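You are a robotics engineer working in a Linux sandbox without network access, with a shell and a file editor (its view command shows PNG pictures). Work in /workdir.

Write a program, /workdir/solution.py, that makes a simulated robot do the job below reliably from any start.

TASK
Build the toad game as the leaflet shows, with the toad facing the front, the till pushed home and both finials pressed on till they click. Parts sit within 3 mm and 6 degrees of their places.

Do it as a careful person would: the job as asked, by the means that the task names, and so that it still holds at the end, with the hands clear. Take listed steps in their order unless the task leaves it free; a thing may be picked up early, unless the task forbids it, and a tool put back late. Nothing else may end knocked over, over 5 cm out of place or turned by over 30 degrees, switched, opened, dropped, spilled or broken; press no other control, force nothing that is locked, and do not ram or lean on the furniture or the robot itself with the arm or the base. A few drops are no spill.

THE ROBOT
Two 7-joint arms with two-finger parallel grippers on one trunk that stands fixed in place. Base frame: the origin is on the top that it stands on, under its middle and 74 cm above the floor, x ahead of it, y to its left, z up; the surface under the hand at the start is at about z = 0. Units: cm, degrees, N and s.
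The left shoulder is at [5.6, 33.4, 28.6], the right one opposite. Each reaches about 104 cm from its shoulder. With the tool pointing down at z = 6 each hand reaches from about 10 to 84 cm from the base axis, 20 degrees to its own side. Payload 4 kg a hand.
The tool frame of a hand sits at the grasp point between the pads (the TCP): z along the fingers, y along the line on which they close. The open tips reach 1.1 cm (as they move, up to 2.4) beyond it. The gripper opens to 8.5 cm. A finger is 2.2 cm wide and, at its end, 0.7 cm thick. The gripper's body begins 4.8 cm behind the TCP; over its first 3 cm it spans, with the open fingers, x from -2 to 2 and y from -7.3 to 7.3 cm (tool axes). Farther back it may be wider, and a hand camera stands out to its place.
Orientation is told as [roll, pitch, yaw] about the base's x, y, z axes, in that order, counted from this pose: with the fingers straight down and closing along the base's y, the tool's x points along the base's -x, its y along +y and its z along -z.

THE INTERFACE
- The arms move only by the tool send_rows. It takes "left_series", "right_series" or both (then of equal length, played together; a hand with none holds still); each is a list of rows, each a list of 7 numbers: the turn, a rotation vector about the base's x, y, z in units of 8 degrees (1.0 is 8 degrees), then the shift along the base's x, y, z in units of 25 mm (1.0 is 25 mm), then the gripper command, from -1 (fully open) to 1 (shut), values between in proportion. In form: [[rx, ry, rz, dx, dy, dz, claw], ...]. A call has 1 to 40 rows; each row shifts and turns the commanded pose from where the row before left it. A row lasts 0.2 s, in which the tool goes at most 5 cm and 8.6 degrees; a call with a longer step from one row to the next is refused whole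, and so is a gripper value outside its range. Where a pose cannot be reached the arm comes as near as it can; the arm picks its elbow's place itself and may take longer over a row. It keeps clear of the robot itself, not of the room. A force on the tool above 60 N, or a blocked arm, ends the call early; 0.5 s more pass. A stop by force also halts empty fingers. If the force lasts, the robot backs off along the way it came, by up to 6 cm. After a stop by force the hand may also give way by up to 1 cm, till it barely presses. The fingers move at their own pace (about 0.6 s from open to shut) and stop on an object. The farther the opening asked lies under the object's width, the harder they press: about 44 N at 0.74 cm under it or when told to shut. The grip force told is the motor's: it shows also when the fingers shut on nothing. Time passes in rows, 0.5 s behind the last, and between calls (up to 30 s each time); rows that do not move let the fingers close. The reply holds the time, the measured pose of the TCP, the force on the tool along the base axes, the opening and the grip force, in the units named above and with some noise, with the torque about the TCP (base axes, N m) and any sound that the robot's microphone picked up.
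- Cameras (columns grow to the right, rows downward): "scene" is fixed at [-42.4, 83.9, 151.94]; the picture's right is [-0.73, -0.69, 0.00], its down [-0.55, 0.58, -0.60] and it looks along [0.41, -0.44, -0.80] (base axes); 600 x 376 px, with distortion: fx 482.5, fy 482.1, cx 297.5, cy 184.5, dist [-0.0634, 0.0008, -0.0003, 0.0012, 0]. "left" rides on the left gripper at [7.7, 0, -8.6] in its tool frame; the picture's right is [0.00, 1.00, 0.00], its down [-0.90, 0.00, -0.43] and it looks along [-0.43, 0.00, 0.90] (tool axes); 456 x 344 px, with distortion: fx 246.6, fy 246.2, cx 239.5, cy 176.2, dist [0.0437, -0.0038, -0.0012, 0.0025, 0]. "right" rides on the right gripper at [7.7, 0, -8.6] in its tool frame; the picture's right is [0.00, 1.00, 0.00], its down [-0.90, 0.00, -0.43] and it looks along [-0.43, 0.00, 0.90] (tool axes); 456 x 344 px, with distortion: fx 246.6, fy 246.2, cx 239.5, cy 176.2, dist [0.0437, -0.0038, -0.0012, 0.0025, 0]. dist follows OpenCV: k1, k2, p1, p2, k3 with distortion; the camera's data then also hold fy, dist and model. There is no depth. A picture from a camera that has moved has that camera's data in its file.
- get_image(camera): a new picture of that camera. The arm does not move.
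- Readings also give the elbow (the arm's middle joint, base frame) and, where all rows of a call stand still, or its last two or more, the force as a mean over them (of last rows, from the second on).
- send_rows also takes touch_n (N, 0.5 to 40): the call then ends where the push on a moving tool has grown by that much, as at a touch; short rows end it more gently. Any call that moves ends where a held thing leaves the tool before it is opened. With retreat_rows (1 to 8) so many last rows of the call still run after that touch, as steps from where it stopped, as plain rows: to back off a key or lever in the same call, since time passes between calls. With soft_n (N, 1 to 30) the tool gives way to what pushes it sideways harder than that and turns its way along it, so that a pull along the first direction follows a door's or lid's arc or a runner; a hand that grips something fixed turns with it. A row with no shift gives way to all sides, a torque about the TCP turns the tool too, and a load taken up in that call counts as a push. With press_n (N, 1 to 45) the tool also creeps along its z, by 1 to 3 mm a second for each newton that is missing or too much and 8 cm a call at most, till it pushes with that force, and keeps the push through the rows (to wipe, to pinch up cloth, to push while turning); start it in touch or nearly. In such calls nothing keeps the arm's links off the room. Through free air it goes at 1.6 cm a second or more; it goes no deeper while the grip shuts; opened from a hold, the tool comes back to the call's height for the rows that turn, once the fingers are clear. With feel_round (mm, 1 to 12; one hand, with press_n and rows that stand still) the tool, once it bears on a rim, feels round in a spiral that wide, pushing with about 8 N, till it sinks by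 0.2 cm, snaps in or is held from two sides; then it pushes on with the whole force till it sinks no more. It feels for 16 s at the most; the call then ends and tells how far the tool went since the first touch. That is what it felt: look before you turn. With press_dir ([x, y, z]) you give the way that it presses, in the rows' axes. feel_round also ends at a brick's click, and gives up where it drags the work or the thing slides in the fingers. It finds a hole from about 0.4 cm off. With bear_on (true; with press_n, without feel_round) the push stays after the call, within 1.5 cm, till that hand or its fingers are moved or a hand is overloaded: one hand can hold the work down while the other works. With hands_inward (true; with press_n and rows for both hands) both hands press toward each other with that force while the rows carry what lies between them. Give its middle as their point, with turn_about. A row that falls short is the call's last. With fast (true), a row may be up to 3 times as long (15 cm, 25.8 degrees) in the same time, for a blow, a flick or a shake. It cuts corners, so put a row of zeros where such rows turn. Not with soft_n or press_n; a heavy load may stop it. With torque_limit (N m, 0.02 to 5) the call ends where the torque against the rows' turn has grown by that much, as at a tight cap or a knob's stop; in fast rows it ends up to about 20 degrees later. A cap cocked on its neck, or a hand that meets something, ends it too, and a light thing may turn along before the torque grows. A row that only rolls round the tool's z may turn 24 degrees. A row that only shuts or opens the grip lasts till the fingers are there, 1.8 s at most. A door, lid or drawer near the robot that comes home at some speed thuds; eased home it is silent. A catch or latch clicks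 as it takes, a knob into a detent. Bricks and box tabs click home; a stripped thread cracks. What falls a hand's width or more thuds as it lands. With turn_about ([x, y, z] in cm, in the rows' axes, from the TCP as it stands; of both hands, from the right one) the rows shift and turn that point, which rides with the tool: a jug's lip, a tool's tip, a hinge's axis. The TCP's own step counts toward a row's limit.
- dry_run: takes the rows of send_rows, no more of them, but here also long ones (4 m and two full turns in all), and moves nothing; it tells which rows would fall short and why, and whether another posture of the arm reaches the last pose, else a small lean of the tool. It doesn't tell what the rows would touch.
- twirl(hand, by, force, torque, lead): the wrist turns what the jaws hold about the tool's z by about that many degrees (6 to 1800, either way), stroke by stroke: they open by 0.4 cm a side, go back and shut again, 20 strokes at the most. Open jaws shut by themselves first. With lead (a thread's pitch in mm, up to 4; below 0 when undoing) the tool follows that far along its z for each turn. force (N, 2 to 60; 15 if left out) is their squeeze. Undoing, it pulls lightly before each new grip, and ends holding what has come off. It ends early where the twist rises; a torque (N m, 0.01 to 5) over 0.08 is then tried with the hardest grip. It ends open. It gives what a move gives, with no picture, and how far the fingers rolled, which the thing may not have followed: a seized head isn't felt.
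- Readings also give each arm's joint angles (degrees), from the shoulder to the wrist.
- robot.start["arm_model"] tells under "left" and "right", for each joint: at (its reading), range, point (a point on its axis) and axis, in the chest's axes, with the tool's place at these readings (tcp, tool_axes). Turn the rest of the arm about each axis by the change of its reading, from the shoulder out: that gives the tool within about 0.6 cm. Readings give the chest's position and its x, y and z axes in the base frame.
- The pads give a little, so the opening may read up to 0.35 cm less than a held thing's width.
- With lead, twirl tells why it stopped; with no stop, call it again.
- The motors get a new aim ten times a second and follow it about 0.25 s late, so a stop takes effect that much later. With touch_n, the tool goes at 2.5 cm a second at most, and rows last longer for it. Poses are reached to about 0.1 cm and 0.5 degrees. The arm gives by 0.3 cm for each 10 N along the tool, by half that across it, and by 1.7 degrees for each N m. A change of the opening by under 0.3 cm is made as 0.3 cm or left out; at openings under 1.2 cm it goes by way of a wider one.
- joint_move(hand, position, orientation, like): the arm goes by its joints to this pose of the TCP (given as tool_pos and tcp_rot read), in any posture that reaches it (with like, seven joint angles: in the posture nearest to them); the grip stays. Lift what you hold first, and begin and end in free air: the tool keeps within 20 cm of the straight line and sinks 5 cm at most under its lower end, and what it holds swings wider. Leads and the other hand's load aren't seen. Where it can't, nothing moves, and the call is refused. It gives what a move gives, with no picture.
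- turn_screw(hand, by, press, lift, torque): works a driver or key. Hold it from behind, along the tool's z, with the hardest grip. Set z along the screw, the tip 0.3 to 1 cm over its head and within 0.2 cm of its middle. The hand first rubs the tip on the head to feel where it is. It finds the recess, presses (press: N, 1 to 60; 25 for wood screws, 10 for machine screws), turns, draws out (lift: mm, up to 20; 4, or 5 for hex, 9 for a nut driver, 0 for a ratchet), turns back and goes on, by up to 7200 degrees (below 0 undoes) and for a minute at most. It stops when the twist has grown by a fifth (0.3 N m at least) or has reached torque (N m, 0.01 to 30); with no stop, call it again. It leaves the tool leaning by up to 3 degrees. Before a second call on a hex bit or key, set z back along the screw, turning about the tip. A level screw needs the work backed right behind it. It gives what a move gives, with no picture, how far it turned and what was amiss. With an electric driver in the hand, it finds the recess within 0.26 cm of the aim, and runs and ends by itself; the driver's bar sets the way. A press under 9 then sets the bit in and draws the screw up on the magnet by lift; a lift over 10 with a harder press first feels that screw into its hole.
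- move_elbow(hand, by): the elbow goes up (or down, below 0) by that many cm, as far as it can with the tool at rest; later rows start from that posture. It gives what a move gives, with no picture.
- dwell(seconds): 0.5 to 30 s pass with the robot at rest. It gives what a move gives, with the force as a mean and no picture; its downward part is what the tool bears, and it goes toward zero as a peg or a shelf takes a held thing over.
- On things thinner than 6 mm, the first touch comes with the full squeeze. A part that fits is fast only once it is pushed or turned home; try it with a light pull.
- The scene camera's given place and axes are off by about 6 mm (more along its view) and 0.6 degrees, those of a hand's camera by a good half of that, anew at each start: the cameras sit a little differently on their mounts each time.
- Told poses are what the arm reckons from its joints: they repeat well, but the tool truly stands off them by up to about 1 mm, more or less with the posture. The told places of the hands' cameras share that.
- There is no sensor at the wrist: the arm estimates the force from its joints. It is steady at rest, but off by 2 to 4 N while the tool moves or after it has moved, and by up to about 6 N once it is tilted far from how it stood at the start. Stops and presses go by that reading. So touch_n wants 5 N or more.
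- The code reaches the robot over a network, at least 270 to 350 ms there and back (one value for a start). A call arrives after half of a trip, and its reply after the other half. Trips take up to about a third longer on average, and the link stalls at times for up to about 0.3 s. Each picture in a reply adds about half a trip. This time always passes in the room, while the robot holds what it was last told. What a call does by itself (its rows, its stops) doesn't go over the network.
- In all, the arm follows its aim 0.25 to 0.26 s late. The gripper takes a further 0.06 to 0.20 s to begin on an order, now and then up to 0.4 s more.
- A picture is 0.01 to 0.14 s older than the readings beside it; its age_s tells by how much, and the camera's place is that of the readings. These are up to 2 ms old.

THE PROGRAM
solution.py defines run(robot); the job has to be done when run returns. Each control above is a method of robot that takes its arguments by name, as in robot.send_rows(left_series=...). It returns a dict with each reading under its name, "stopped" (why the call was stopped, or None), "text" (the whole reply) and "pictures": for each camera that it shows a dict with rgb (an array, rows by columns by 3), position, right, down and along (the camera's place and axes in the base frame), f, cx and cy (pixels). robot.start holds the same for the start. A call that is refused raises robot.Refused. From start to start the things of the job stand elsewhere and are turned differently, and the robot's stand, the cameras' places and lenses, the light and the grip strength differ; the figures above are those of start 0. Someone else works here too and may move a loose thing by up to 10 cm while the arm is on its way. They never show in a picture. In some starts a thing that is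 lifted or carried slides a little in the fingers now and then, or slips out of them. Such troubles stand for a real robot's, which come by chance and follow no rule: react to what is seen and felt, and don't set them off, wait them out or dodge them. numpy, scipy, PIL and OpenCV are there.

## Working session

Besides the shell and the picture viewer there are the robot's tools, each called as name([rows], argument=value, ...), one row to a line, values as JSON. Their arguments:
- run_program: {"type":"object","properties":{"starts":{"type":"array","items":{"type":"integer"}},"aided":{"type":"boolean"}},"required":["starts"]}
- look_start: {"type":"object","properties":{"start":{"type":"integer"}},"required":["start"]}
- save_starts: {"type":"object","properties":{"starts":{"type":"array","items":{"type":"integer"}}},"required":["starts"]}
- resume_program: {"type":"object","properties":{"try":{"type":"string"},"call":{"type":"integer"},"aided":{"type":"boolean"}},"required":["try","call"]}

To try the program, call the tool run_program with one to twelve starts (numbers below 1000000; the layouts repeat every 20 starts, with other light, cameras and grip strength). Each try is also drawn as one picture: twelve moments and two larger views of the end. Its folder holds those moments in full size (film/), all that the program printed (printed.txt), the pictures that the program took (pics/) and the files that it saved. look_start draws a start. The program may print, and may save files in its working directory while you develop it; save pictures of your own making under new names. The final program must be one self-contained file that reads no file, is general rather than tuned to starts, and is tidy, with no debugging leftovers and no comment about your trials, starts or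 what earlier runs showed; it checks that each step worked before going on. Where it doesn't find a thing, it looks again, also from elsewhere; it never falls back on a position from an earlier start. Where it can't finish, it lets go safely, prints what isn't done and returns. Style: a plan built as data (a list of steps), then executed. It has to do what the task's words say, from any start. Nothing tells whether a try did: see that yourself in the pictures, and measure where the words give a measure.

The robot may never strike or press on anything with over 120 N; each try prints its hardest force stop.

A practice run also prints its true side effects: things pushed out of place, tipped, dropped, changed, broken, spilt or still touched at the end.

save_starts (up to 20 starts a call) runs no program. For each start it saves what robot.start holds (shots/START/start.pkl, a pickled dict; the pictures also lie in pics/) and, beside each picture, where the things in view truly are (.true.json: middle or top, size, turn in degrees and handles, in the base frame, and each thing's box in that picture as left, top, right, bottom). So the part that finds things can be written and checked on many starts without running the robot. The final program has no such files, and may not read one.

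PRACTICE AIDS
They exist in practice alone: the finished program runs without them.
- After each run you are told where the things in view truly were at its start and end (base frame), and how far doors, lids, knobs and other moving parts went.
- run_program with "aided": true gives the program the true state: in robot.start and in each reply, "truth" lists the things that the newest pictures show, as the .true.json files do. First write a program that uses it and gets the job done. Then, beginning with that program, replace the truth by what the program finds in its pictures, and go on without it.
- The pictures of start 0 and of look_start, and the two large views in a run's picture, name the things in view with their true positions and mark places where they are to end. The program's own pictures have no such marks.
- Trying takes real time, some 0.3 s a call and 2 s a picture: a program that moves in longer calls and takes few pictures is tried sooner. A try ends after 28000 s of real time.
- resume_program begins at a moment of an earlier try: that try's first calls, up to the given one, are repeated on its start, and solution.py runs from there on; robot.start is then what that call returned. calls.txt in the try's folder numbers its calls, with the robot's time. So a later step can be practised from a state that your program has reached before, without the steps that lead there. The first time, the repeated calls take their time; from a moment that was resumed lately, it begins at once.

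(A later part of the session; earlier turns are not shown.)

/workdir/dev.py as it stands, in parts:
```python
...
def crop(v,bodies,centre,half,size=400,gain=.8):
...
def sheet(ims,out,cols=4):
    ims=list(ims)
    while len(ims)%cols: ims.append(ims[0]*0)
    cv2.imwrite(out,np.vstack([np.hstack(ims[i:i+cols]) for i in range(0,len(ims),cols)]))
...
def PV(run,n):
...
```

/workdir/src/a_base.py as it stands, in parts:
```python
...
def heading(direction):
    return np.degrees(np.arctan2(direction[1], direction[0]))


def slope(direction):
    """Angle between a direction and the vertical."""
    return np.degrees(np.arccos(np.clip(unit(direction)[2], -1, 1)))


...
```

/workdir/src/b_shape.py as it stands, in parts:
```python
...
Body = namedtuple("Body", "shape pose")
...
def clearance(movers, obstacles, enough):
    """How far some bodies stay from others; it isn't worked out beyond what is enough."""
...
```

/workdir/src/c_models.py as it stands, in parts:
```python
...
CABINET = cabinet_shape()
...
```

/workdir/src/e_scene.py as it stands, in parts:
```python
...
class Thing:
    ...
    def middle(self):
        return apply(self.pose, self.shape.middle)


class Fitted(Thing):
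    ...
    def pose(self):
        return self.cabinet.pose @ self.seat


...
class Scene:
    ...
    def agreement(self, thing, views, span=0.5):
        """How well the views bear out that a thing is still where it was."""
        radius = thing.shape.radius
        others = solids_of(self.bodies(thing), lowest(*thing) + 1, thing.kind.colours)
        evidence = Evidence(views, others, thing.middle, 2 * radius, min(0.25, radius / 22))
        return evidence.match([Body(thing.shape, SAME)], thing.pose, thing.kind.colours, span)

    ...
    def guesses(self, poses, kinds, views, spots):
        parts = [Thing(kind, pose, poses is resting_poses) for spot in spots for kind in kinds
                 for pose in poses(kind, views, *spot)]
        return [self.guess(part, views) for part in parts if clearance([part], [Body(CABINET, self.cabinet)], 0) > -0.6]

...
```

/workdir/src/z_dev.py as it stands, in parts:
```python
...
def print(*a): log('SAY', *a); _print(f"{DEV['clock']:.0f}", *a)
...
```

View /workdir/tmp/a.png

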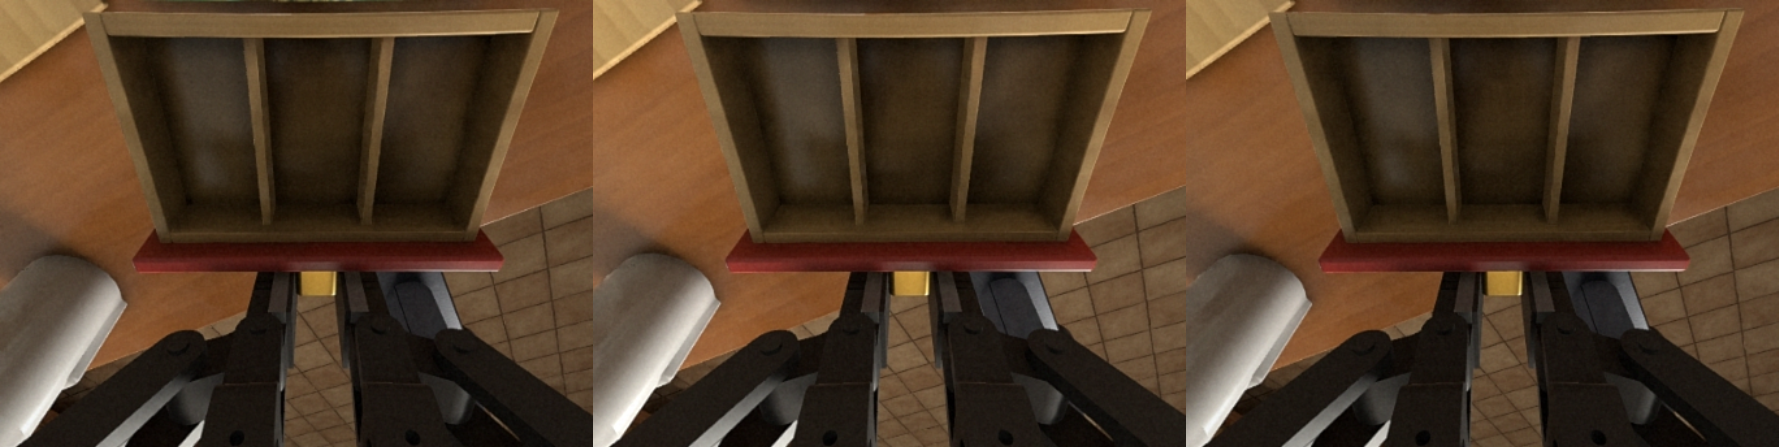

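```bash
cd /workdir && grep -n "SAY\|PICK\|FOUND\|DROP\|confirm\|=====" runs/028_start192/log.txt | cut -c1-190 | tail -70
```

```text
684:1083#483    advance ======== left finial False (8.1s)
685:1083#483 PICK finial right g [5] 2.4 rough cost 4.8 open 4.0 [38.9 0.1 1.1] level lean 36
688:1092#485    measure finial refine<confirm [0.25 -0.20 0.00 0.00 0.00 -0.47 0.00 0.00] sup 0.40
710:1129#502    advance ======== left finial False (5.7s)
711:1129#502 PICK finial right g [0] 2.4  cost 1.4 open 4.0 [39.0 -0.1 1.6] level lean 0
715:1141#505    measure finial refine<confirm [0.15 0.20 0.00 0.00 0.00 -0.74 0.00 0.00] sup 0.38
749:1181#532    advance ======== left finial True (3.5s)
759:1196#541    advance ======== left finial True 
760:1196#541    salvage DROP salvage ('right', np.float64(18.7)) (35.8s)
761:1196#541 PICK finial right g [] 2.3461753131176 rough cost 18.7 open 3.9 [31.4 -6.7 1.1] level lean 28
765:1230#544    measure finial refine<confirm [0.49 0.13 0.00 0.00 0.00 -5.18 0.00 0.00] sup 0.22
773:1241#551 SAY right finial: the fingers didn't get hold of the finial
788:1258#559 FOUND finial [31.7 -6.6 1.1] tilt 101 level true [([31.8, -6.1, 1.1], 101, -167.0)]
789:1258#559    salvage DROP salvage ('right', np.float64(8.1)) (16.2s)
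790:1258#559 PICK finial right g [] 3.5372594815619163 rough cost 8.1 open 5.1 [31.7 -6.6 1.1] level lean 28
794:1289#562    measure finial refine<confirm [0.15 -0.05 0.00 0.00 0.00 -0.27 0.00 0.00] sup 0.08
795:1289#562 SAY right finial: a part isn't where it was seen
812:1306#570 FOUND finial [31.7 -6.6 1.1] tilt 101 level true [([31.8, -6.1, 1.1], 101, -167.0)]
813:1306#570    salvage DROP salvage ('left', np.float64(9.1)) (16.0s)
814:1306#570 PICK finial left g [] 3.5360465159080565 rough cost 9.1 open 5.1 [31.7 -6.6 1.1] level lean 28
819:1342#574    measure finial refine<confirm [0.11 -0.17 0.00 0.00 0.00 1.37 0.00 0.00] sup 0.08
820:1342#574 SAY right finial: a part isn't where it was seen
837:1365#582 FOUND finial [31.9 -6.6 1.1] tilt 101 level true [([31.8, -6.1, 1.1], 101, -167.0)]
838:1365#582    salvage DROP salvage ('right', np.float64(8.4)) (12.2s)
839:1365#582 PICK finial right g [] 3.506526839401645 rough cost 8.4 open 5.1 [31.9 -6.6 1.1] level lean 42
844:1408#587    measure finial refine<confirm [-0.24 0.05 0.00 0.00 0.00 -4.68 0.00 0.00] sup 0.18
845:1408#587 SAY right finial: a part isn't where it was seen
862:1429#595 FOUND finial [31.8 -6.6 1.1] tilt 101 level true [([31.8, -6.1, 1.1], 101, -167.0)]
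863:1429#595    salvage DROP salvage ('left', np.float64(9.9)) (11.0s)
864:1429#595 PICK finial left g [] 3.517757055680786 rough cost 9.9 open 5.1 [31.8 -6.6 1.1] level lean 42
869:1465#600    measure finial refine<confirm [-0.12 0.01 0.00 0.00 0.00 -12.14 0.00 0.00] sup 0.22
882:1481#612 SAY right finial: the fingers didn't get hold of the finial
899:1507#620 FOUND finial [31.7 -6.3 1.1] tilt 101 level true [([31.8, -6.1, 1.1], 101, -167.0)]
900:1507#620 PICK finial left g [17] 1.1 rough cost 9.9 open 2.7 [31.7 -6.3 1.1] level lean 32
904:1525#623    measure finial refine<confirm [0.40 0.16 0.00 0.00 0.00 3.98 0.00 0.00] sup 0.14
905:1525#623 SAY right finial: a part isn't where it was seen
922:1547#631 FOUND finial [31.8 -6.7 1.1] tilt 101 level true [([31.8, -6.1, 1.1], 101, -167.0)]
923:1547#631    salvage DROP salvage ('right', np.float64(10.5)) (15.5s)
924:1547#631 PICK finial right g [] 3.5322466218271167 rough cost 10.5 open 5.1 [31.8 -6.7 1.1] level lean 28
929:1590#636    measure finial refine<confirm [0.30 0.10 0.00 0.00 0.00 -11.91 0.00 0.00] sup 0.14
930:1590#636 SAY right finial: a part isn't where it was seen
947:1607#644 FOUND finial [31.7 -6.2 1.1] tilt 101 level true [([31.8, -6.1, 1.1], 101, -167.0)]
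948:1607#644 PICK finial right g [17] 1.1 rough cost 11.6 open 2.7 [31.7 -6.2 1.1] level lean 32
952:1624#647    measure finial refine<confirm [0.34 0.19 0.00 0.00 0.00 3.26 0.00 0.00] sup 0.26
975:1660#663    advance ======== right finial False (8.0s)
976:1660#663 PICK finial right g [5] 2.4 rough cost 4.7 open 4.0 [38.9 0.6 1.1] level lean 36
979:1668#665    measure finial refine<confirm [0.26 -0.07 0.00 0.00 0.00 1.97 0.00 0.00] sup 0.45
1002:1707#683    advance ======== right finial False (5.5s)
1003:1707#683 PICK finial right g [1] 2.4  cost 1.0 open 4.0 [39.2 0.0 1.6] level lean 0
1007:1718#686    measure finial refine<confirm [-0.12 0.20 0.00 0.00 0.00 1.41 0.00 0.00] sup 0.49
1019:1741#697 DROP deck finial [6.4 0.7 10.3]
1022:1745#699 SAY right finial: dev drop
1049:1774#711 FOUND finial [22.1 -6.1 8.9] tilt 18  true [([22.0, -6.2, 8.7], 26, -78.0)]
1050:1774#711    salvage DROP salvage ('right', np.float64(4.3)) (11.8s)
1051:1774#711 PICK finial right g [] 1.8041032841144862 rough cost 4.3 open 3.4 [22.1 -6.1 8.9]  lean 0
1054:1802#713    measure finial refine<confirm [0.03 0.15 0.00 0.00 0.00 -11.04 0.00 0.00] sup 0.65
1064:1815#722 SAY right finial: the finial slipped out of the fingers
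1089:1845#734 FOUND finial [22.7 -6.1 8.6] tilt 0 level true [([22.6, -6.2, 8.6], 0, -71.0)]
1090:1845#734    salvage DROP salvage ('right', np.float64(4.4)) (12.0s)
1091:1845#734 PICK finial right g [] 1.7902404896714934 rough cost 4.4 open 3.4 [22.7 -6.1 8.6] level lean 14
1095:1875#737    measure finial refine<confirm [-0.10 0.06 0.00 0.00 0.00 -1.95 0.00 0.00] sup 0.64
1116:1909#753    advance ======== right finial False (17.6s)
1117:1909#753 PICK finial right g [0] 2.4  cost 1.0 open 4.0 [38.9 0.1 1.6] level lean 0
1121:1919#756    measure finial refine<confirm [-0.15 0.21 0.00 0.00 0.00 3.26 0.00 0.00] sup 0.47
1131:1933#765 SAY right finial: the fingers didn't get hold of the finial
1148:1951#773 FOUND finial [38.6 0.2 1.6] tilt 0 level true [([38.5, 0.2, 1.6], 0, 162.0)]
1149:1951#773 PICK finial right g [1] 2.4  cost 1.0 open 4.0 [38.6 0.2 1.6] level lean 0
1153:1960#776    measure finial refine<confirm [-0.03 0.22 0.00 0.00 0.00 -0.98 0.00 0.00] sup 0.45
1188:2001#804    advance ======== right finial True (2.6s)
1193:2011#807 SAY Giving up: no progress with the right finial. Not done: right finial, till.
```

```bash
cd /workdir && grep -n "SAY\|PICK\|FOUND\|DROP\|=====" runs/028_start187/log.txt | cut -c1-190 | tail -60; grep -n "SAY\|PICK\|FOUND\|DROP\|=====" runs/028_start199/log.txt | cut -c1-190 | sed -n 22,60p
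```

```text
497:799#340    advance ======== left wall True 
498:799#340 PICK side wall left g [0] 0.8  cost 1.3 open 2.4 [34.1 29.0 4.6] level lean 0
547:862#373    advance ======== right wall True (2.4s)
568:897#393    advance ======== right wall True 
569:897#393 PICK finial right g [0] 2.4  cost 2.1 open 4.0 [43.0 -28.9 2.4] level lean 0
582:926#404 DROP side finial [5.1 -11.2 4.0]
585:930#406 SAY left finial: dev drop
599:948#414 FOUND finial [24.2 11.9 1.6] tilt 0 level true [([24.3, 11.8, 1.6], 0, -154.0)]
600:948#414 PICK finial right g [17] 1.1 rough cost 7.9 open 2.7 [43.8 -21.4 1.9] level lean 11
624:1000#431    advance ======== left finial False (8.2s)
625:1000#431 PICK finial right g [4] 2.4 rough cost 4.7 open 4.0 [38.8 -40.1 1.1] level lean 36
648:1040#449    advance ======== left finial False (4.5s)
649:1040#449 PICK finial right g [0] 2.4  cost 1.1 open 4.0 [39.4 -41.0 1.6] level lean 0
697:1110#488    advance ======== left finial True (2.8s)
707:1126#497    advance ======== left finial True 
708:1126#497    salvage DROP salvage ('right', np.float64(5.9)) (14.8s)
709:1126#497 PICK finial right g [] 1.804191174895017 rough cost 5.9 open 3.4 [24.2 11.9 1.6] level lean 14
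734:1191#517    advance ======== right finial False (19.6s)
735:1191#517 PICK finial right g [1] 2.4  cost 1.5 open 4.0 [50.9 12.1 1.6] level lean 0
748:1224#528 DROP deck finial [-5.9 -1.5 11.2]
751:1228#530 SAY right finial: dev drop
774:1257#542 FOUND finial [38.8 6.4 8.1] tilt 101 level true [([38.9, 6.1, 7.8], 82, -163.0)]
775:1257#542 PICK finial right g [17] 1.1 rough cost 9.3 open 2.1 [38.8 6.4 8.1] level lean 11
789:1293#554 SAY right finial: the fingers didn't get hold of the finial
812:1325#566 FOUND finial [38.8 6.4 8.1] tilt 101 level true [([38.9, 6.1, 7.8], 82, -163.0)]
813:1325#566 PICK finial right g [16] 1.1 rough cost 9.2 open 1.7 [38.8 6.4 8.1] level lean 11
825:1353#576 SAY right finial: the fingers didn't get hold of the finial
848:1382#588 FOUND finial [38.8 6.2 8.1] tilt 101 level true [([38.9, 6.1, 7.8], 82, -163.0)]
849:1382#588 PICK finial left g [17] 1.1 rough cost 11.7 open 1.4 [38.8 6.2 8.1] level lean 11
864:1419#601 SAY right finial: the fingers didn't get hold of the finial
893:1471#616 FOUND finial [39.1 6.1 8.4] tilt 79  true [([38.9, 6.1, 7.8], 82, -163.0)]
894:1471#616 PICK finial left g [15] 3.25 rough cost 7.4 open 4.8 [39.1 6.1 8.4]  lean 14
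909:1506#629 SAY right finial: the fingers didn't get hold of the finial
932:1550#641 FOUND finial [39.2 6.3 8.1] tilt 101 level true [([39.1, 6.0, 7.8], 81, -160.0)]
933:1550#641 PICK finial left g [16] 1.1 rough cost 10.2 open 1.4 [39.2 6.3 8.1] level lean 11
944:1581#650 SAY right finial: the fingers didn't get hold of the finial
967:1620#662 FOUND finial [39.2 6.0 8.1] tilt 101 level true [([39.1, 6.0, 7.8], 81, -160.0)]
968:1620#662    salvage DROP salvage ('left', np.float64(7.0)) (15.6s)
969:1620#662 PICK finial left g [] 1.6963695148859017 rough cost 7.0 open 3.3 [39.2 6.0 8.1] level lean 28
980:1656#671 SAY right finial: the fingers didn't get hold of the finial
1003:1700#683 FOUND finial [39.3 6.1 8.1] tilt 101 level true [([39.1, 6.1, 7.8], 79, -154.0)]
1004:1700#683    salvage DROP salvage ('left', np.float64(7.0)) (19.7s)
1005:1700#683 PICK finial left g [] 1.61782185937426 rough cost 7.0 open 2.6 [39.3 6.1 8.1] level lean 28
1018:1747#694 SAY right finial: the fingers didn't get hold of the finial
1041:1788#706 FOUND finial [39.2 6.2 8.1] tilt 101 level true [([39.1, 6.1, 7.8], 79, -154.0)]
1042:1788#706 PICK finial left g [17] 1.1 rough cost 11.2 open 1.7 [39.2 6.2 8.1] level lean 11
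1056:1812#718 SAY right finial: the fingers didn't get hold of the finial
1079:1856#730 FOUND finial [39.2 6.1 8.1] tilt 101 level true [([39.1, 6.1, 7.8], 79, -154.0)]
1080:1856#730 PICK finial left g [17] 1.1 rough cost 13.5 open 1.7 [39.2 6.1 8.1] level lean 11
1094:1883#742 SAY right finial: the fingers didn't get hold of the finial
1121:1935#757 FOUND finial [39.2 6.3 8.1] tilt 101 level true [([39.1, 6.1, 7.8], 79, -154.0)]
1122:1935#757 PICK finial left g [16] 1.1 rough cost 12.0 open 1.7 [39.2 6.3 8.1] level lean 11
1134:1968#767 SAY right finial: the fingers didn't get hold of the finial
1157:2007#779 FOUND finial [39.2 6.2 8.1] tilt 101 level true [([39.1, 6.1, 7.8], 79, -154.0)]
1158:2007#779 PICK finial right g [17] 1.1 rough cost 15.2 open 2.1 [39.2 6.2 8.1] level lean 11
1173:2056#794 SAY right finial: the fingers didn't get hold of the finial
1196:2088#806 FOUND finial [39.0 6.5 8.1] tilt 101 level true [([39.1, 6.1, 7.8], 79, -154.0)]
1197:2088#806 PICK finial right g [16] 1.1 rough cost 14.1 open 1.4 [39.0 6.5 8.1] level lean 11
1208:2115#815 SAY right finial: the fingers didn't get hold of the finial
1210:2120#816 SAY Giving up: no progress with the right finial. Not done: right finial, till.
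415:626#288 PICK side wall left g [0] 0.8  cost 1.8 open 2.4 [33.8 19.1 4.6] level lean 0
461:686#318    advance ======== right wall True (2.3s)
481:720#337    advance ======== right wall True 
482:720#337 PICK finial right g [4] 2.4 rough cost 6.3 open 4.0 [42.9 -50.1 1.1] level lean 36
507:771#357    advance ======== left finial False (7.0s)
508:771#357 PICK finial right g [0] 2.4  cost 1.0 open 4.0 [38.9 -48.8 1.6] level lean 0
522:799#369 DROP side finial [-4.2 11.4 4.2]
525:803#371 SAY left finial: dev drop
540:821#379 FOUND finial [40.2 -4.0 1.1] tilt 101 level true [([40.5, -4.0, 1.1], 101, -108.0)]
541:821#379 PICK finial right g [5] 2.4 rough cost 5.6 open 4.0 [40.2 -4.0 1.1] level lean 36
569:888#401    advance ======== left finial False (9.2s)
570:888#401 PICK finial right g [0] 2.4  cost 1.0 open 4.0 [47.0 -0.7 1.6] level lean 0
611:943#434    advance ======== left finial True (3.0s)
621:958#443    advance ======== left finial True 
622:958#443 PICK finial right g [5] 2.4 rough cost 6.9 open 4.0 [42.7 -33.0 1.9] level lean 36
645:1006#461    advance ======== right finial False (6.0s)
646:1006#461 PICK finial right g [1] 2.4  cost 1.0 open 4.0 [39.5 -16.3 1.6] level lean 0
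662:1033#475 DROP deck finial [-6.3 3.0 11.2]
665:1037#477 SAY right finial: dev drop
688:1067#489 FOUND finial [32.6 -3.1 8.1] tilt 101 level true [([32.6, -3.2, 7.9], 84, -155.0)]
689:1067#489    salvage DROP salvage ('left', np.float64(13.6)) (23.1s)
690:1067#489 PICK finial left g [] 1.8911666113747678 rough cost 13.6 open 3.5 [32.6 -3.1 8.1] level lean 46
705:1124#501 SAY right finial: the fingers didn't get hold of the finial
728:1159#513 FOUND finial [32.8 -2.7 8.1] tilt 101 level true [([32.8, -3.5, 8.0], 92, -162.0)]
729:1159#513    salvage DROP salvage None (38.9s)
730:1159#513    dragging DROP drag None 
731:1159#513 SAY right finial: the part can't be reached
754:1222#525 FOUND finial [33.4 -2.4 8.1] tilt 101 level true [([32.8, -3.5, 8.0], 92, -162.0)]
755:1222#525    salvage DROP salvage ('right', np.float64(9.7)) (18.3s)
756:1222#525 PICK finial right g [] 2.433996215950451 rough cost 9.7 open 2.7 [33.4 -2.4 8.1] level lean 34
762:1273#531 SAY right finial: a part isn't where it was seen
785:1305#543 FOUND finial [32.8 -3.4 8.1] tilt 101 level true [([32.8, -3.5, 8.0], 92, -162.0)]
786:1305#543    salvage DROP salvage ('right', np.float64(13.2)) (24.4s)
787:1305#543 PICK finial right g [] 1.5610161135305383 rough cost 13.2 open 2.2 [32.8 -3.4 8.1] level lean 34
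821:1404#570    advance ======== right finial False (33.4s)
822:1404#570 PICK finial right g [5] 2.4 rough cost 4.7 open 4.0 [39.0 -15.4 1.1] level lean 36
852:1454#594    advance ======== right finial False (3.6s)
853:1454#594 PICK finial right g [1] 2.4  cost 1.0 open 4.0 [39.4 -16.6 1.6] level lean 0
889:1497#622    advance ======== right finial True (1.8s)
```

```bash
cd /workdir && grep -n "EXPLORED\|LOOK.*pick_up" runs/028_start192/log.txt | sed -n 14,40p | cut -c1-100; grep -n "EXPLORED" runs/028_start187/log.txt | cut -c1-100; sed -n 965,1020p runs/028_start187/log.txt | grep -v "transit\|LOOK\|measure" | cut -c1-170; cat src/l_arm.py | sed -n 1,165p
```

```text
490:771#344 LOOK 62 l pick_up<dev_pick 
562:879#397 LOOK 70 r pick_up<dev_pick 
589:924#418 LOOK 73 r pick_up<dev_pick 
618:972#440 LOOK 76 r pick_up<dev_pick 
656:1030#463 EXPLORED views 79 82 6s
660:1048#465 LOOK 83 r pick_up<dev_pick 
687:1092#485 LOOK 86 r pick_up<dev_pick 
714:1141#505 LOOK 89 r pick_up<dev_pick 
764:1230#544 LOOK 93 r pick_up<dev_pick 
787:1258#559 EXPLORED views 94 97 8s
793:1289#562 LOOK 98 r pick_up<dev_pick 
811:1306#570 EXPLORED views 99 102 8s
818:1342#574 LOOK 103 l pick_up<dev_pick 
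836:1365#582 EXPLORED views 104 107 7s
843:1408#587 LOOK 108 r pick_up<dev_pick 
861:1429#595 EXPLORED views 109 112 7s
868:1465#600 LOOK 113 l pick_up<dev_pick 
898:1507#620 EXPLORED views 114 117 8s
903:1525#623 LOOK 118 l pick_up<dev_pick 
921:1547#631 EXPLORED views 119 122 8s
928:1590#636 LOOK 123 r pick_up<dev_pick 
946:1607#644 EXPLORED views 124 127 8s
951:1624#647 LOOK 128 r pick_up<dev_pick 
978:1668#665 LOOK 131 r pick_up<dev_pick 
1006:1718#686 LOOK 134 r pick_up<dev_pick 
1048:1774#711 EXPLORED views 137 140 8s
1053:1802#713 LOOK 141 r pick_up<dev_pick 
173:277#106 EXPLORED views 22 25 8s
249:398#158 EXPLORED views 33 36 8s
279:468#178 EXPLORED views 38 41 7s
598:948#414 EXPLORED views 75 78 8s
773:1257#542 EXPLORED views 95 98 7s
811:1325#566 EXPLORED views 102 105 7s
847:1382#588 EXPLORED views 109 112 5s
892:1471#616 EXPLORED views 116 119 9s
931:1550#641 EXPLORED views 123 126 5s
966:1620#662 EXPLORED views 130 133 5s
1002:1700#683 EXPLORED views 137 140 5s
1040:1788#706 EXPLORED views 144 147 4s
1078:1856#730 EXPLORED views 151 154 5s
1120:1935#757 EXPLORED views 158 161 4s
1156:2007#779 EXPLORED views 165 168 5s
1195:2088#806 EXPLORED views 172 175 5s
1620#662 EXPLORED views 130 133 5s
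1620#662 FOUND finial [39.2 6.0 8.1] tilt 101 level true [([39.1, 6.0, 7.8], 81, -160.0)]
1620#662    salvage DROP salvage ('left', np.float64(7.0)) (15.6s)
1620#662 PICK finial left g [] 1.6963695148859017 rough cost 7.0 open 3.3 [39.2 6.0 8.1] level lean 28
1648#666 l set_fingers<pick_up 1 [38.91 6.90 19.42] e [0.01 -0.01 -0.07] 0.6 F [-2 -2 -1] g 3.27 
1650#667 l close_in<pick_up 5 [38.74 6.87 12.79] e [-0.02 0.03 -0.02] 0.5 F [-2 -1 -1] g 3.27 
1651#668 l feel<pick_up 3 [38.72 6.93 11.36] e [0.00 -0.03 0.01] 0.4 F [-1 -2 -0] g 3.27 
1653#669 l set_fingers<pick_up 1 [38.71 6.89 11.40] e [0.01 0.03 -0.03] 0.6 F [-2 -4 2] g 0.0 
1654#670 l set_fingers<pick_up 1 [38.69 6.93 11.37] e [0.03 -0.03 0.01] 0.4 F [-2 -2 -1] g 3.27 
1656#671 l pick_up<dev_pick 3 [38.71 6.94 19.41] e [-0.01 -0.02 -0.03] 0.4 F [-2 0 -2] g 3.27 
1656#671 SAY right finial: the fingers didn't get hold of the finial
1673#675    offsets toad[-0.05 -0.14] mill[0.06 0.01] left bridge[0.07 -0.01] right bridge[-0.01 -0.02] back wall[0.06 0.10] left wall[0.01 0.01] right wall[-0.07 -0.12] 
1700#683    find_parts till[28.0 -21.9 2.3]/0 finial[39.2 6.1 8.1]/101 (4.3s)
1700#683 EXPLORED views 137 140 5s
1700#683 FOUND finial [39.3 6.1 8.1] tilt 101 level true [([39.1, 6.1, 7.8], 79, -154.0)]
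1700#683    salvage DROP salvage ('left', np.float64(7.0)) (19.7s)
1700#683 PICK finial left g [] 1.61782185937426 rough cost 7.0 open 2.6 [39.3 6.1 8.1] level lean 28
1736#687 l set_fingers<pick_up 1 [39.02 6.90 19.34] e [0.00 0.00 -0.00] 0.3 F [-1 -1 -0] g 2.64 
1738#688 l close_in<pick_up 5 [39.03 7.05 12.85] e [0.06 -0.06 -0.03] 0.3 F [-0 -1 -0] g 2.64 
1740#689 l close_in<pick_up 2 [39.08 6.99 12.90] e [0.01 0.00 -0.08] 0.3 F [-1 -2 -1] g 2.64 
1741#690 l close_in<pick_up 2 [39.08 6.99 12.79] e [0.01 0.00 0.03] 0.2 F [-2 -2 -2] g 2.64 
1742#691 l feel<pick_up 3 [39.08 7.02 11.33] e [0.01 -0.03 0.04] 0.2 F [-2 -2 -1] g 2.64 
1744#692 l set_fingers<pick_up 1 [39.10 7.02 11.38] e [-0.02 -0.01 -0.03] 0.2 F [-1 -2 -1] g 0.0 
1745#693 l set_fingers<pick_up 1 [39.10 7.03 11.37] e [-0.01 -0.02 -0.00] 0.2 F [-1 -3 -2] g 2.61 
1747#694 l pick_up<dev_pick 3 [39.09 6.97 19.36] e [0.01 0.05 0.01] 0.3 F [-1 -3 -1] g 2.61 
1747#694 SAY right finial: the fingers didn't get hold of the finial
# ---------------------------------------------------------------------------
# One arm
# ---------------------------------------------------------------------------

OPEN, SHUT = 8.5, 0.0
EMPTY = 0.25    # the opening under which the fingers hold nothing
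TOUCH = 7       # the force that counts as a touch


class Setback(Exception):
    """Something didn't go as planned."""


def raised(pose, height):
    """The pose, lifted to at least this height."""
    return shift(0, 0, max(0, height - pose[2, 3])) @ pose


def between(start, goal, pace):
    """Poses that lead from one pose to another in steps of a row."""
    distance, angle = apart(start, goal)
    count = int(np.ceil(max(distance / pace, angle / 7.5, 1)))
    return [blend(start, goal, share) for share in np.arange(1, count + 1) / count]


class Arm:
    """Moves a hand and keeps its latest readings.

    `tool` is the measured pose and `sent` the pose that the arm has been told to hold.
    A part in the hand is `part`, held by `grip`.
    """

    def __init__(self, robot, side):
        self.robot, self.side = robot, side
        self.outward = 1 if side == "left" else -1
        self.opening, self.parked = OPEN, False
        self.part = self.grip = self.other = None
        self.offset = np.zeros(3)
        self.read(robot.start)
        chest = shift(robot.start["chest position"])
        chest[:3, :3] = np.array(robot.start["chest axes"]).T
        self.chain = Chain(robot.start["arm_model"][side], chest)
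        self.camera = Camera(robot.start["pictures"][side], self.tool)

    def read(self, reply, sent=None):
        self.tool = shift(reply[f"{self.side}_tool_pos"] + self.offset)
        self.tool[:3, :3] = Rotation.from_euler("xyz", reply[f"{self.side}_tcp_rot"], degrees=True).as_matrix()
        self.sent = self.tool = self.tool @ DOWN
        self.angles, self.elbow = np.array(reply[f"{self.side}_joint angles"]), np.array(reply[f"{self.side}_elbow"])
        self.gap, self.force = reply[f"{self.side}_finger_gap"], np.array(reply[f"{self.side}_ft_force"])
        self.stopped, self.clock = reply["stopped"], reply["clock"]
        self.heard = " ".join(line for line in reply["text"].splitlines() if line.startswith("heard"))
        if sent is not None and not self.stopped and self.at(sent, 0.25, 0.7):
            self.sent = shift((self.tool - sent)[:3, 3] / 2) @ sent
        if self.part:
            self.part.pose = self.tool @ inv(self.grip.tool)
            if self.gap < EMPTY:
                name, self.part.lost, self.part = self.part.kind.name, True, None
                raise Setback(f"the {name} slipped out of the fingers")

    def look(self):
        return View(self.robot.get_image(camera=self.side)["pictures"][self.side], self.camera, self.gap, self.tool)

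    def reconcile(self, views):
        """The tool's readings are off by a fixed shift. Views with the hand turned tell it from the camera's mount."""
        rows = np.vstack([np.c_[view.reading[:3, :3], X, Y] for view in views])
        answer = np.linalg.lstsq(rows, np.ravel([(view.told - view.reading)[:3, 3] for view in views]), rcond=None)[0]
        turns = Rotation.from_matrix([view.reading[:3, :3].T @ view.told[:3, :3] for view in views])
        self.camera.mount = shift(answer[:3]) @ turn(turns.mean().as_rotvec(degrees=True))
        offset = np.r_[answer[3:], 0]
        self.offset, self.tool, self.sent = self.offset + offset, shift(offset) @ self.tool, shift(offset) @ self.sent
        for view in views:
            view.develop()

    def at(self, pose, distance=0.5, angle=1.0):
        return within(self.tool, pose, distance, angle)

    def fits(self, grip):
        """Whether the fingers stand as they do on a part that is so gripped."""
        return abs(self.gap - grip.width + 0.05) < (0.45 if grip.rough else 0.22)

    def play(self, poses, **options):
        """Sends the hand through poses that lie a row apart. False if it was stopped or fell short."""
        for first in range(0, len(poses), 40):
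            chunk = poses[first:first + 40]
            rows = [[*(rotvec(b @ inv(a)) / 8).tolist(), *((b - a)[:3, 3] / 2.5).tolist(), 1 - 2 * self.opening / OPEN]
                    for a, b in zip([self.sent] + chunk, chunk)]
            self.read(self.robot.send_rows(**{f"{self.side}_series": rows}, **options), chunk[-1])
            if self.stopped or not self.at(chunk[-1], 2, 3):
                return False
        return True

    def glide(self, goal, pace=3.5, **options):
        return self.play(between(self.sent, goal, pace), **options)

    def go(self, goal, pace=3.5, **options):
        """Goes straight to a pose in free air."""
        if self.glide(goal, pace, **options) and not self.at(goal, 0.25) and length(self.force) < TOUCH + 2:
            self.glide(goal, pace, **options)
        if self.stopped or not self.at(goal):
            raise Setback(f"the {self.side} hand didn't get where it was sent")

    def move(self, offset, pace=3.5):
        self.go(shift(offset) @ self.sent, pace)

    def feel(self, goal, pace=0.4, touch=TOUCH):
        """Goes toward a pose till the hand meets something; a touch that gives way again doesn't count."""
        for _ in range(4):
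            before = self.tool
            if self.glide(goal, pace, touch_n=touch) or self.at(before, 0.08):
                break

    def press(self, force, rows=3, **options):
        """Pushes along the tool, then lets the push off."""
        self.play([self.sent] * rows, press_n=force, **options)
        heard = self.heard
        self.glide(self.sent @ shift(0, 0, -0.03 * force - 0.3), 1)
        return heard

    def close_in(self, goal):
        """Goes to a pose nearby as exactly as the arm can. It skips very small steps, hence the detours."""
        self.go(goal, 1.5)
        for _ in range(3):
            error = goal - self.tool
            if length(error[:2, 3]) > 0.06 or abs(error[2, 3]) > 0.1 or abs(rotvec(inv(goal) @ self.tool)[2]) > 0.15:
                self.play([shift(0, 0, 0.2) @ goal @ turn(Z, 0.7), goal])

    def set_fingers(self, opening):
        self.opening = min(opening, OPEN)
        self.play([self.sent])

    def swing(self, goal):
        """Poses that lead straight to the goal, rolling the way that ends in an easy posture; and that posture."""
        postures = self.chain.postures(goal)
        if not postures:
            raise Setback(f"a place is out of the {self.side} arm's reach")
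        posture = min(postures, key=lambda angles: self.chain.strain(angles) + abs(angles[6] - self.angles[6]) / 300)
        unrolled = align(self.sent[:3, 2], goal[:3, 2]) @ self.sent
        unrolled[:3, 3] = goal[:3, 3]
        wanted = posture[6] - self.chain.follow(unrolled, self.angles)[0][6]
        roll = rotvec(inv(unrolled) @ goal)[2]
        roll += 360 * np.round((wanted * self.chain.axes[6] @ self.chain.tool[:3, 2] - roll) / 360)
        distance, angle = apart(self.sent, unrolled)
        shares = np.linspace(0, 1, 2 + int(max(distance / (3.5 if self.part else 4.3), np.hypot(angle, roll) / 7.4)))
        return [blend(self.sent, unrolled, share) @ turn(Z, roll * share) for share in shares], posture

    def strain(self, tool):
        """How awkward a pose is for this arm."""
        postures = self.chain.postures(tool)
        return self.chain.strain(postures[0]) + max(0, -self.outward * tool[1, 3]) / 25 if postures else np.inf

    def cramped(self, posture):
        return self.chain.strain(self.angles) > self.chain.strain(posture) + 1.2

    def twisted(self):
        """Whether the shoulder is wound so far from rest that rows would soon meet a joint's limit."""
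        return abs(self.angles[2] - Chain.REST[2]) > 95 or abs(self.angles[0]) > 135

    def rearrange(self, goal, posture):
        """Goes by the joints, to take up an easy posture."""
        orientation = Rotation.from_matrix((goal @ DOWN)[:3, :3]).as_euler("xyz", degrees=True)
        self.read(self.robot.joint_move(hand=self.side, position=goal[:3, 3].tolist(),
                                        orientation=orientation.tolist(), like=posture.tolist()))
```

```bash
cd /workdir && cat > t105.py <<'E'
from dev import *
run=sys.argv[1]; a=int(sys.argv[2]); ns=[int(x) for x in sys.argv[3:]]
part=[p for p in PV(run,a).scene.loose if p.kind.name=='finial'][-1]
print(part.middle, heading(part.pose[:3,2]), slope(part.pose[:3,2]))
ims=[]
for n in ns:
    v=PV(run,n); ims.append(crop(v,[Body(*part)],part.middle,4,330))
sheet(ims,'tmp/a.png',5)
E
OMP_NUM_THREADS=1 python t105.py 028_start192 98 94 95 96 97 98 99 100 101 102 103; cp tmp/a.png tmp/b.png; OMP_NUM_THREADS=1 python t105.py 028_start187 99 95 96 97 98 99 130 131 132 133 134
```

```text
[31.6600024  -6.59216882  1.08485732] -62.320080459796365 101.0
[38.78964614  6.41916976  8.08485732] -67.70051545759138 101.0
```

View /workdir/tmp/b.png

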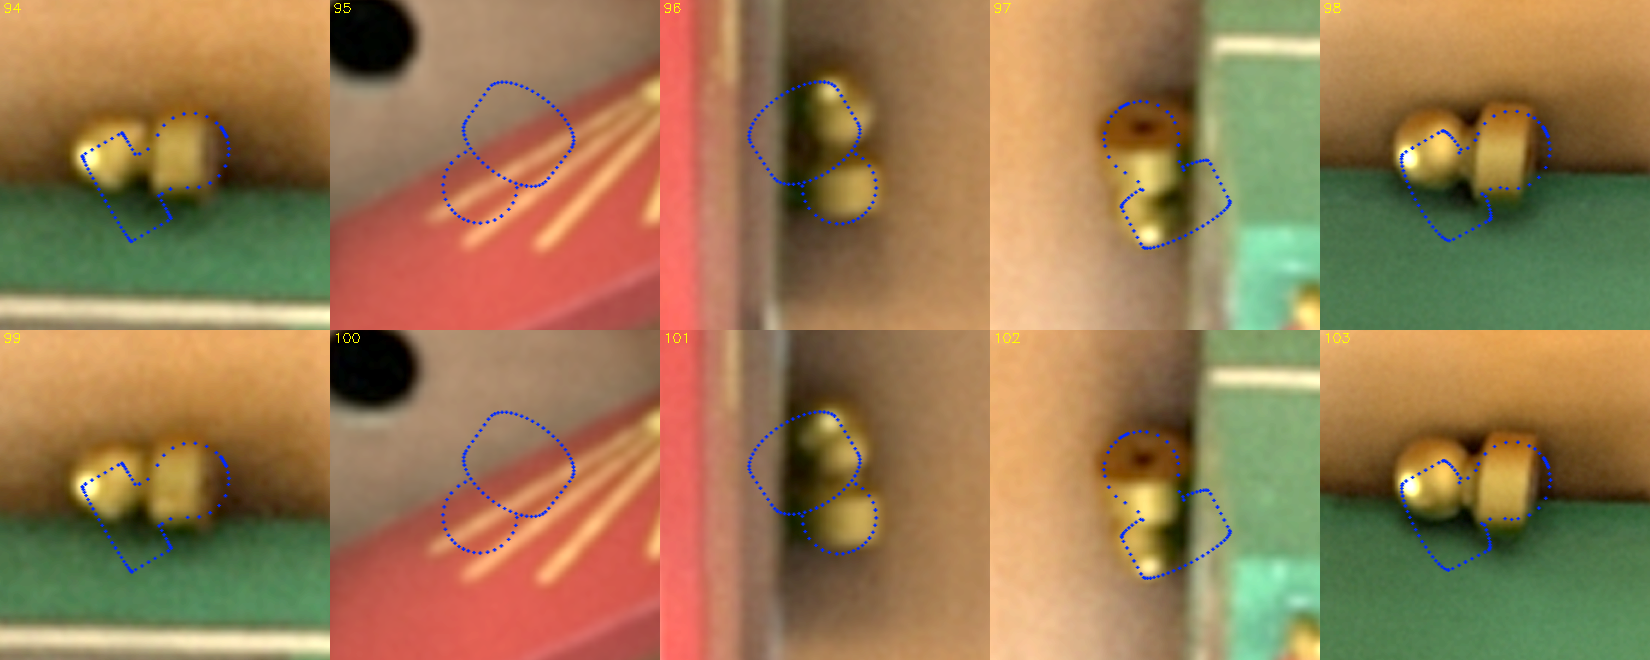

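View /workdir/tmp/a.png

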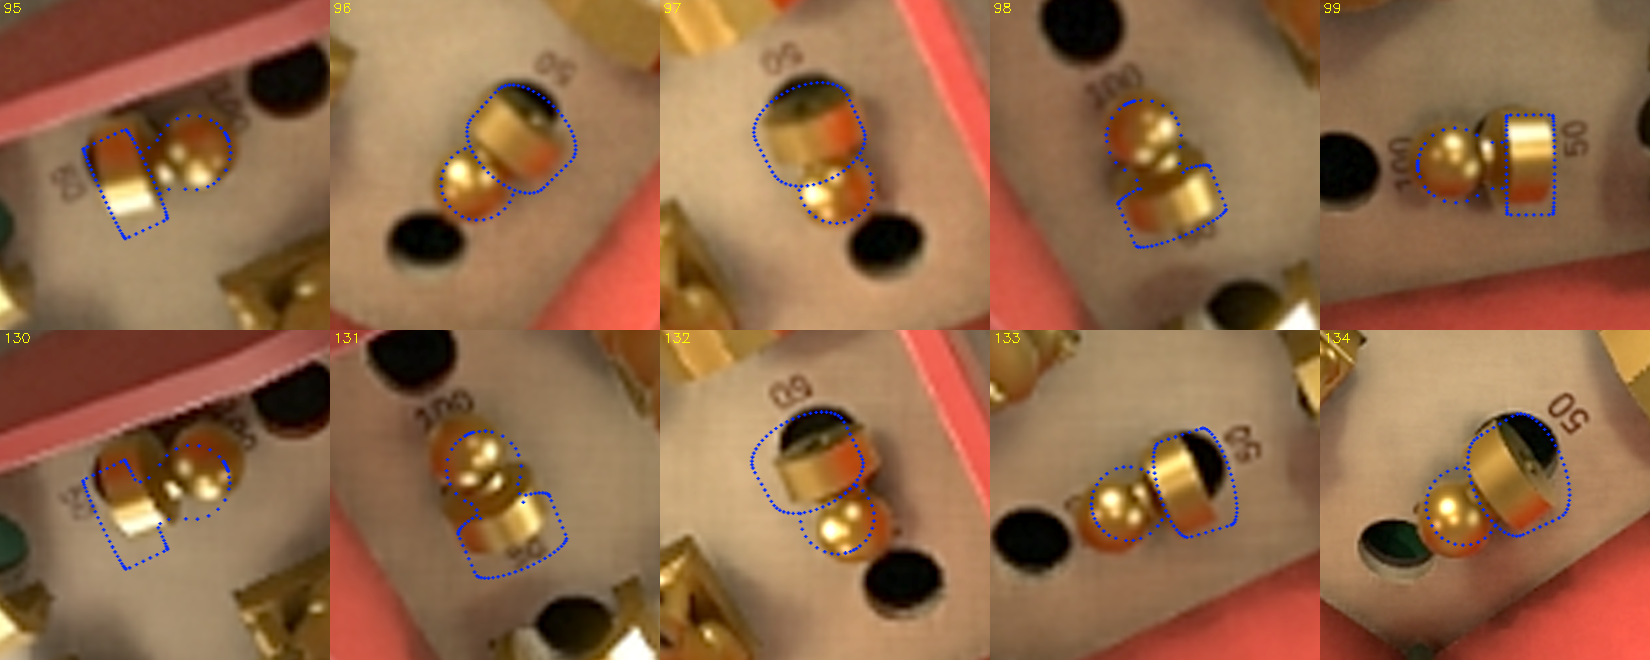

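```bash
cd /workdir && cat > t106.py <<'E'
from dev import *
def case(run,a,b,tumble=True):
    views=[PV(run,n) for n in range(a,b+1)]; nxt=PV(run,b+1); sc=nxt.scene
    part=[p for p in sc.loose if p.kind.name=='finial'][-1]; sc.loose.remove(part)
    print('==',run,a,part.middle.round(2),[ (t['centre'],t['tilt']) for t in views[-1].d['truth'] if 'finial' in t['name']])
    spots=sc.spots(views,'brass',part.middle)[:5]
    print([s[1].round(1) for s in spots])
    for fn in (resting_poses,tumbled_poses)[:1+tumble]:
        for g in sorted(sc.guesses(fn,[part.kind],views,spots[:2]),key=lambda g:-g.merit)[:8]:
            m=sc.agreement(g.part,views)
            print(fn.__name__[:4],f'merit {g.merit:.2f} sup {g.support:.2f} score {m.score:.2f} share {m.share:.2f}',g.part.middle.round(2),round(heading(g.part.pose[:3,2])),round(slope(g.part.pose[:3,2])),'clear',round(clearance([g.part],[Body(CABINET,sc.cabinet)],1),2))
if __name__=='__main__':
    case('028_start192',94,97); case('028_start192',99,102); case('028_start187',95,98); case('028_start187',130,133)
E
OMP_NUM_THREADS=1 python t106.py; grep -n EXPLORED runs/028_start199/log.txt
```

```text
== 028_start192 94 [31.66 -6.59  1.08] [([31.8, -6.1, 1.1], 101), ([30.0, 9.5, 16.6], 0)]
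[array([32. , -6.2,  0. ])]
rest merit 3.33 sup 0.33 score 10.15 share 0.59 [31.66 -6.6   1.08] -62 101 clear -0.79
rest merit 2.88 sup 0.26 score 11.01 share 0.59 [31.64 -6.21  1.08] 90 101 clear -0.16
rest merit 2.05 sup 0.23 score 9.04 share 0.61 [31.45 -6.06  1.62] 0 0 clear -0.38
tumb merit 2.53 sup 0.23 score 10.94 share 0.61 [31.6  -6.07  0.97] 90 114 clear -0.21
tumb merit 2.34 sup 0.21 score 10.97 share 0.64 [31.64 -6.11  1.14] 88 120 clear -0.19
tumb merit 2.24 sup 0.20 score 10.97 share 0.60 [31.61 -6.11  0.98] 91 112 clear -0.19
tumb merit 2.21 sup 0.20 score 10.98 share 0.60 [31.62 -6.13  0.97] 92 111 clear -0.18
tumb merit 2.21 sup 0.20 score 10.94 share 0.60 [31.62 -6.12  0.97] 91 112 clear -0.19
tumb merit 2.20 sup 0.20 score 10.97 share 0.60 [31.61 -6.11  0.93] 91 112 clear -0.19
tumb merit 0.00 sup 0.20 score 10.99 share 0.60 [31.62 -6.12  0.95] 90 112 clear -0.19
tumb merit 0.00 sup 0.20 score 10.97 share 0.60 [31.62 -6.13  0.97] 91 112 clear -0.17
== 028_start192 99 [31.72 -6.58  1.08] [([31.8, -6.1, 1.1], 101), ([30.0, 9.5, 16.6], 0)]
[array([32.1, -6.1,  0. ])]
rest merit 3.36 sup 0.32 score 10.52 share 0.63 [31.69 -6.58  1.08] -64 101 clear -0.74
rest merit 2.81 sup 0.25 score 11.23 share 0.59 [31.68 -6.19  1.08] 93 101 clear -0.11
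rest merit 2.26 sup 0.24 score 9.23 share 0.61 [31.5  -6.15  1.62] 0 0 clear -0.32
tumb merit 2.67 sup 0.24 score 11.08 share 0.61 [31.63 -6.08  1.03] 92 115 clear -0.16
tumb merit 2.58 sup 0.23 score 11.21 share 0.61 [31.62 -6.08  1.01] 92 112 clear -0.17
tumb merit 2.58 sup 0.23 score 11.11 share 0.61 [31.64 -6.09  1.04] 92 115 clear -0.15
tumb merit 2.31 sup 0.21 score 11.10 share 0.61 [31.65 -6.09  1.09] 92 116 clear -0.15
tumb merit 0.00 sup 0.20 score 11.21 share 0.60 [31.64 -6.11  0.96] 92 110 clear -0.15
tumb merit 0.00 sup 0.19 score 11.21 share 0.61 [31.63 -6.12  0.98] 93 110 clear -0.16
tumb merit 0.00 sup 0.20 score 11.22 share 0.61 [31.63 -6.1   0.99] 92 111 clear -0.16
tumb merit 0.00 sup 0.19 score 11.26 share 0.61 [31.65 -6.12  0.99] 92 110 clear -0.15
== 028_start187 95 [38.79  6.42  8.08] [([45.6, 2.1, 16.6], 0), ([38.9, 6.1, 7.8], 82)]
[array([38.7,  6.8,  7. ])]
rest merit 8.27 sup 0.57 score 14.62 share 0.50 [38.79  6.42  8.08] -68 101 clear 0.0
rest merit 5.53 sup 0.50 score 11.13 share 0.45 [38.62  6.97  8.62] 0 0 clear 0.0
tumb merit 0.00 sup 0.19 score 1.22 share 0.17 [38.59  3.74 14.14] 4 164 clear 1
tumb merit 0.00 sup 0.17 score 1.18 share 0.17 [38.62  3.75 14.15] 4 161 clear 1
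tumb merit 0.00 sup 0.13 score 1.16 share 0.17 [38.64  3.69 14.21] 13 160 clear 1
tumb merit 0.00 sup 0.20 score 1.20 share 0.17 [38.59  3.74 14.13] 3 165 clear 1
tumb merit 0.00 sup 0.18 score 1.16 share 0.16 [38.61  3.77 14.16] 8 163 clear 1
tumb merit 0.00 sup 0.15 score 1.09 share 0.15 [38.71  3.7  14.17] 12 159 clear 1
tumb merit 0.00 sup 0.17 score 1.11 share 0.16 [38.61  3.72 14.21] 22 161 clear 1
tumb merit 0.00 sup 0.15 score 1.09 share 0.15 [38.68  3.65 14.2 ] 14 159 clear 1
== 028_start187 130 [39.16  5.98  8.08] [([45.6, 2.1, 16.6], 0), ([39.1, 6.0, 7.8], 81)]
[array([38.8,  6.9,  7. ])]
rest merit 5.48 sup 0.49 score 11.24 share 0.39 [39.16  6.01  8.08] -58 101 clear 0.0
rest merit 0.00 sup 0.33 score 8.26 share 0.34 [39.01  6.38  8.62] 0 0 clear 0.0
rest merit 0.00 sup 0.34 score 8.98 share 0.31 [39.16  6.49  8.08] 131 101 clear 0.0
99:194#55 EXPLORED views 12 15 12s
539:821#379 EXPLORED views 63 66 14s
687:1067#489 EXPLORED views 80 83 8s
727:1159#513 EXPLORED views 87 90 6s
753:1222#525 EXPLORED views 93 96 8s
784:1305#543 EXPLORED views 100 103 8s
```

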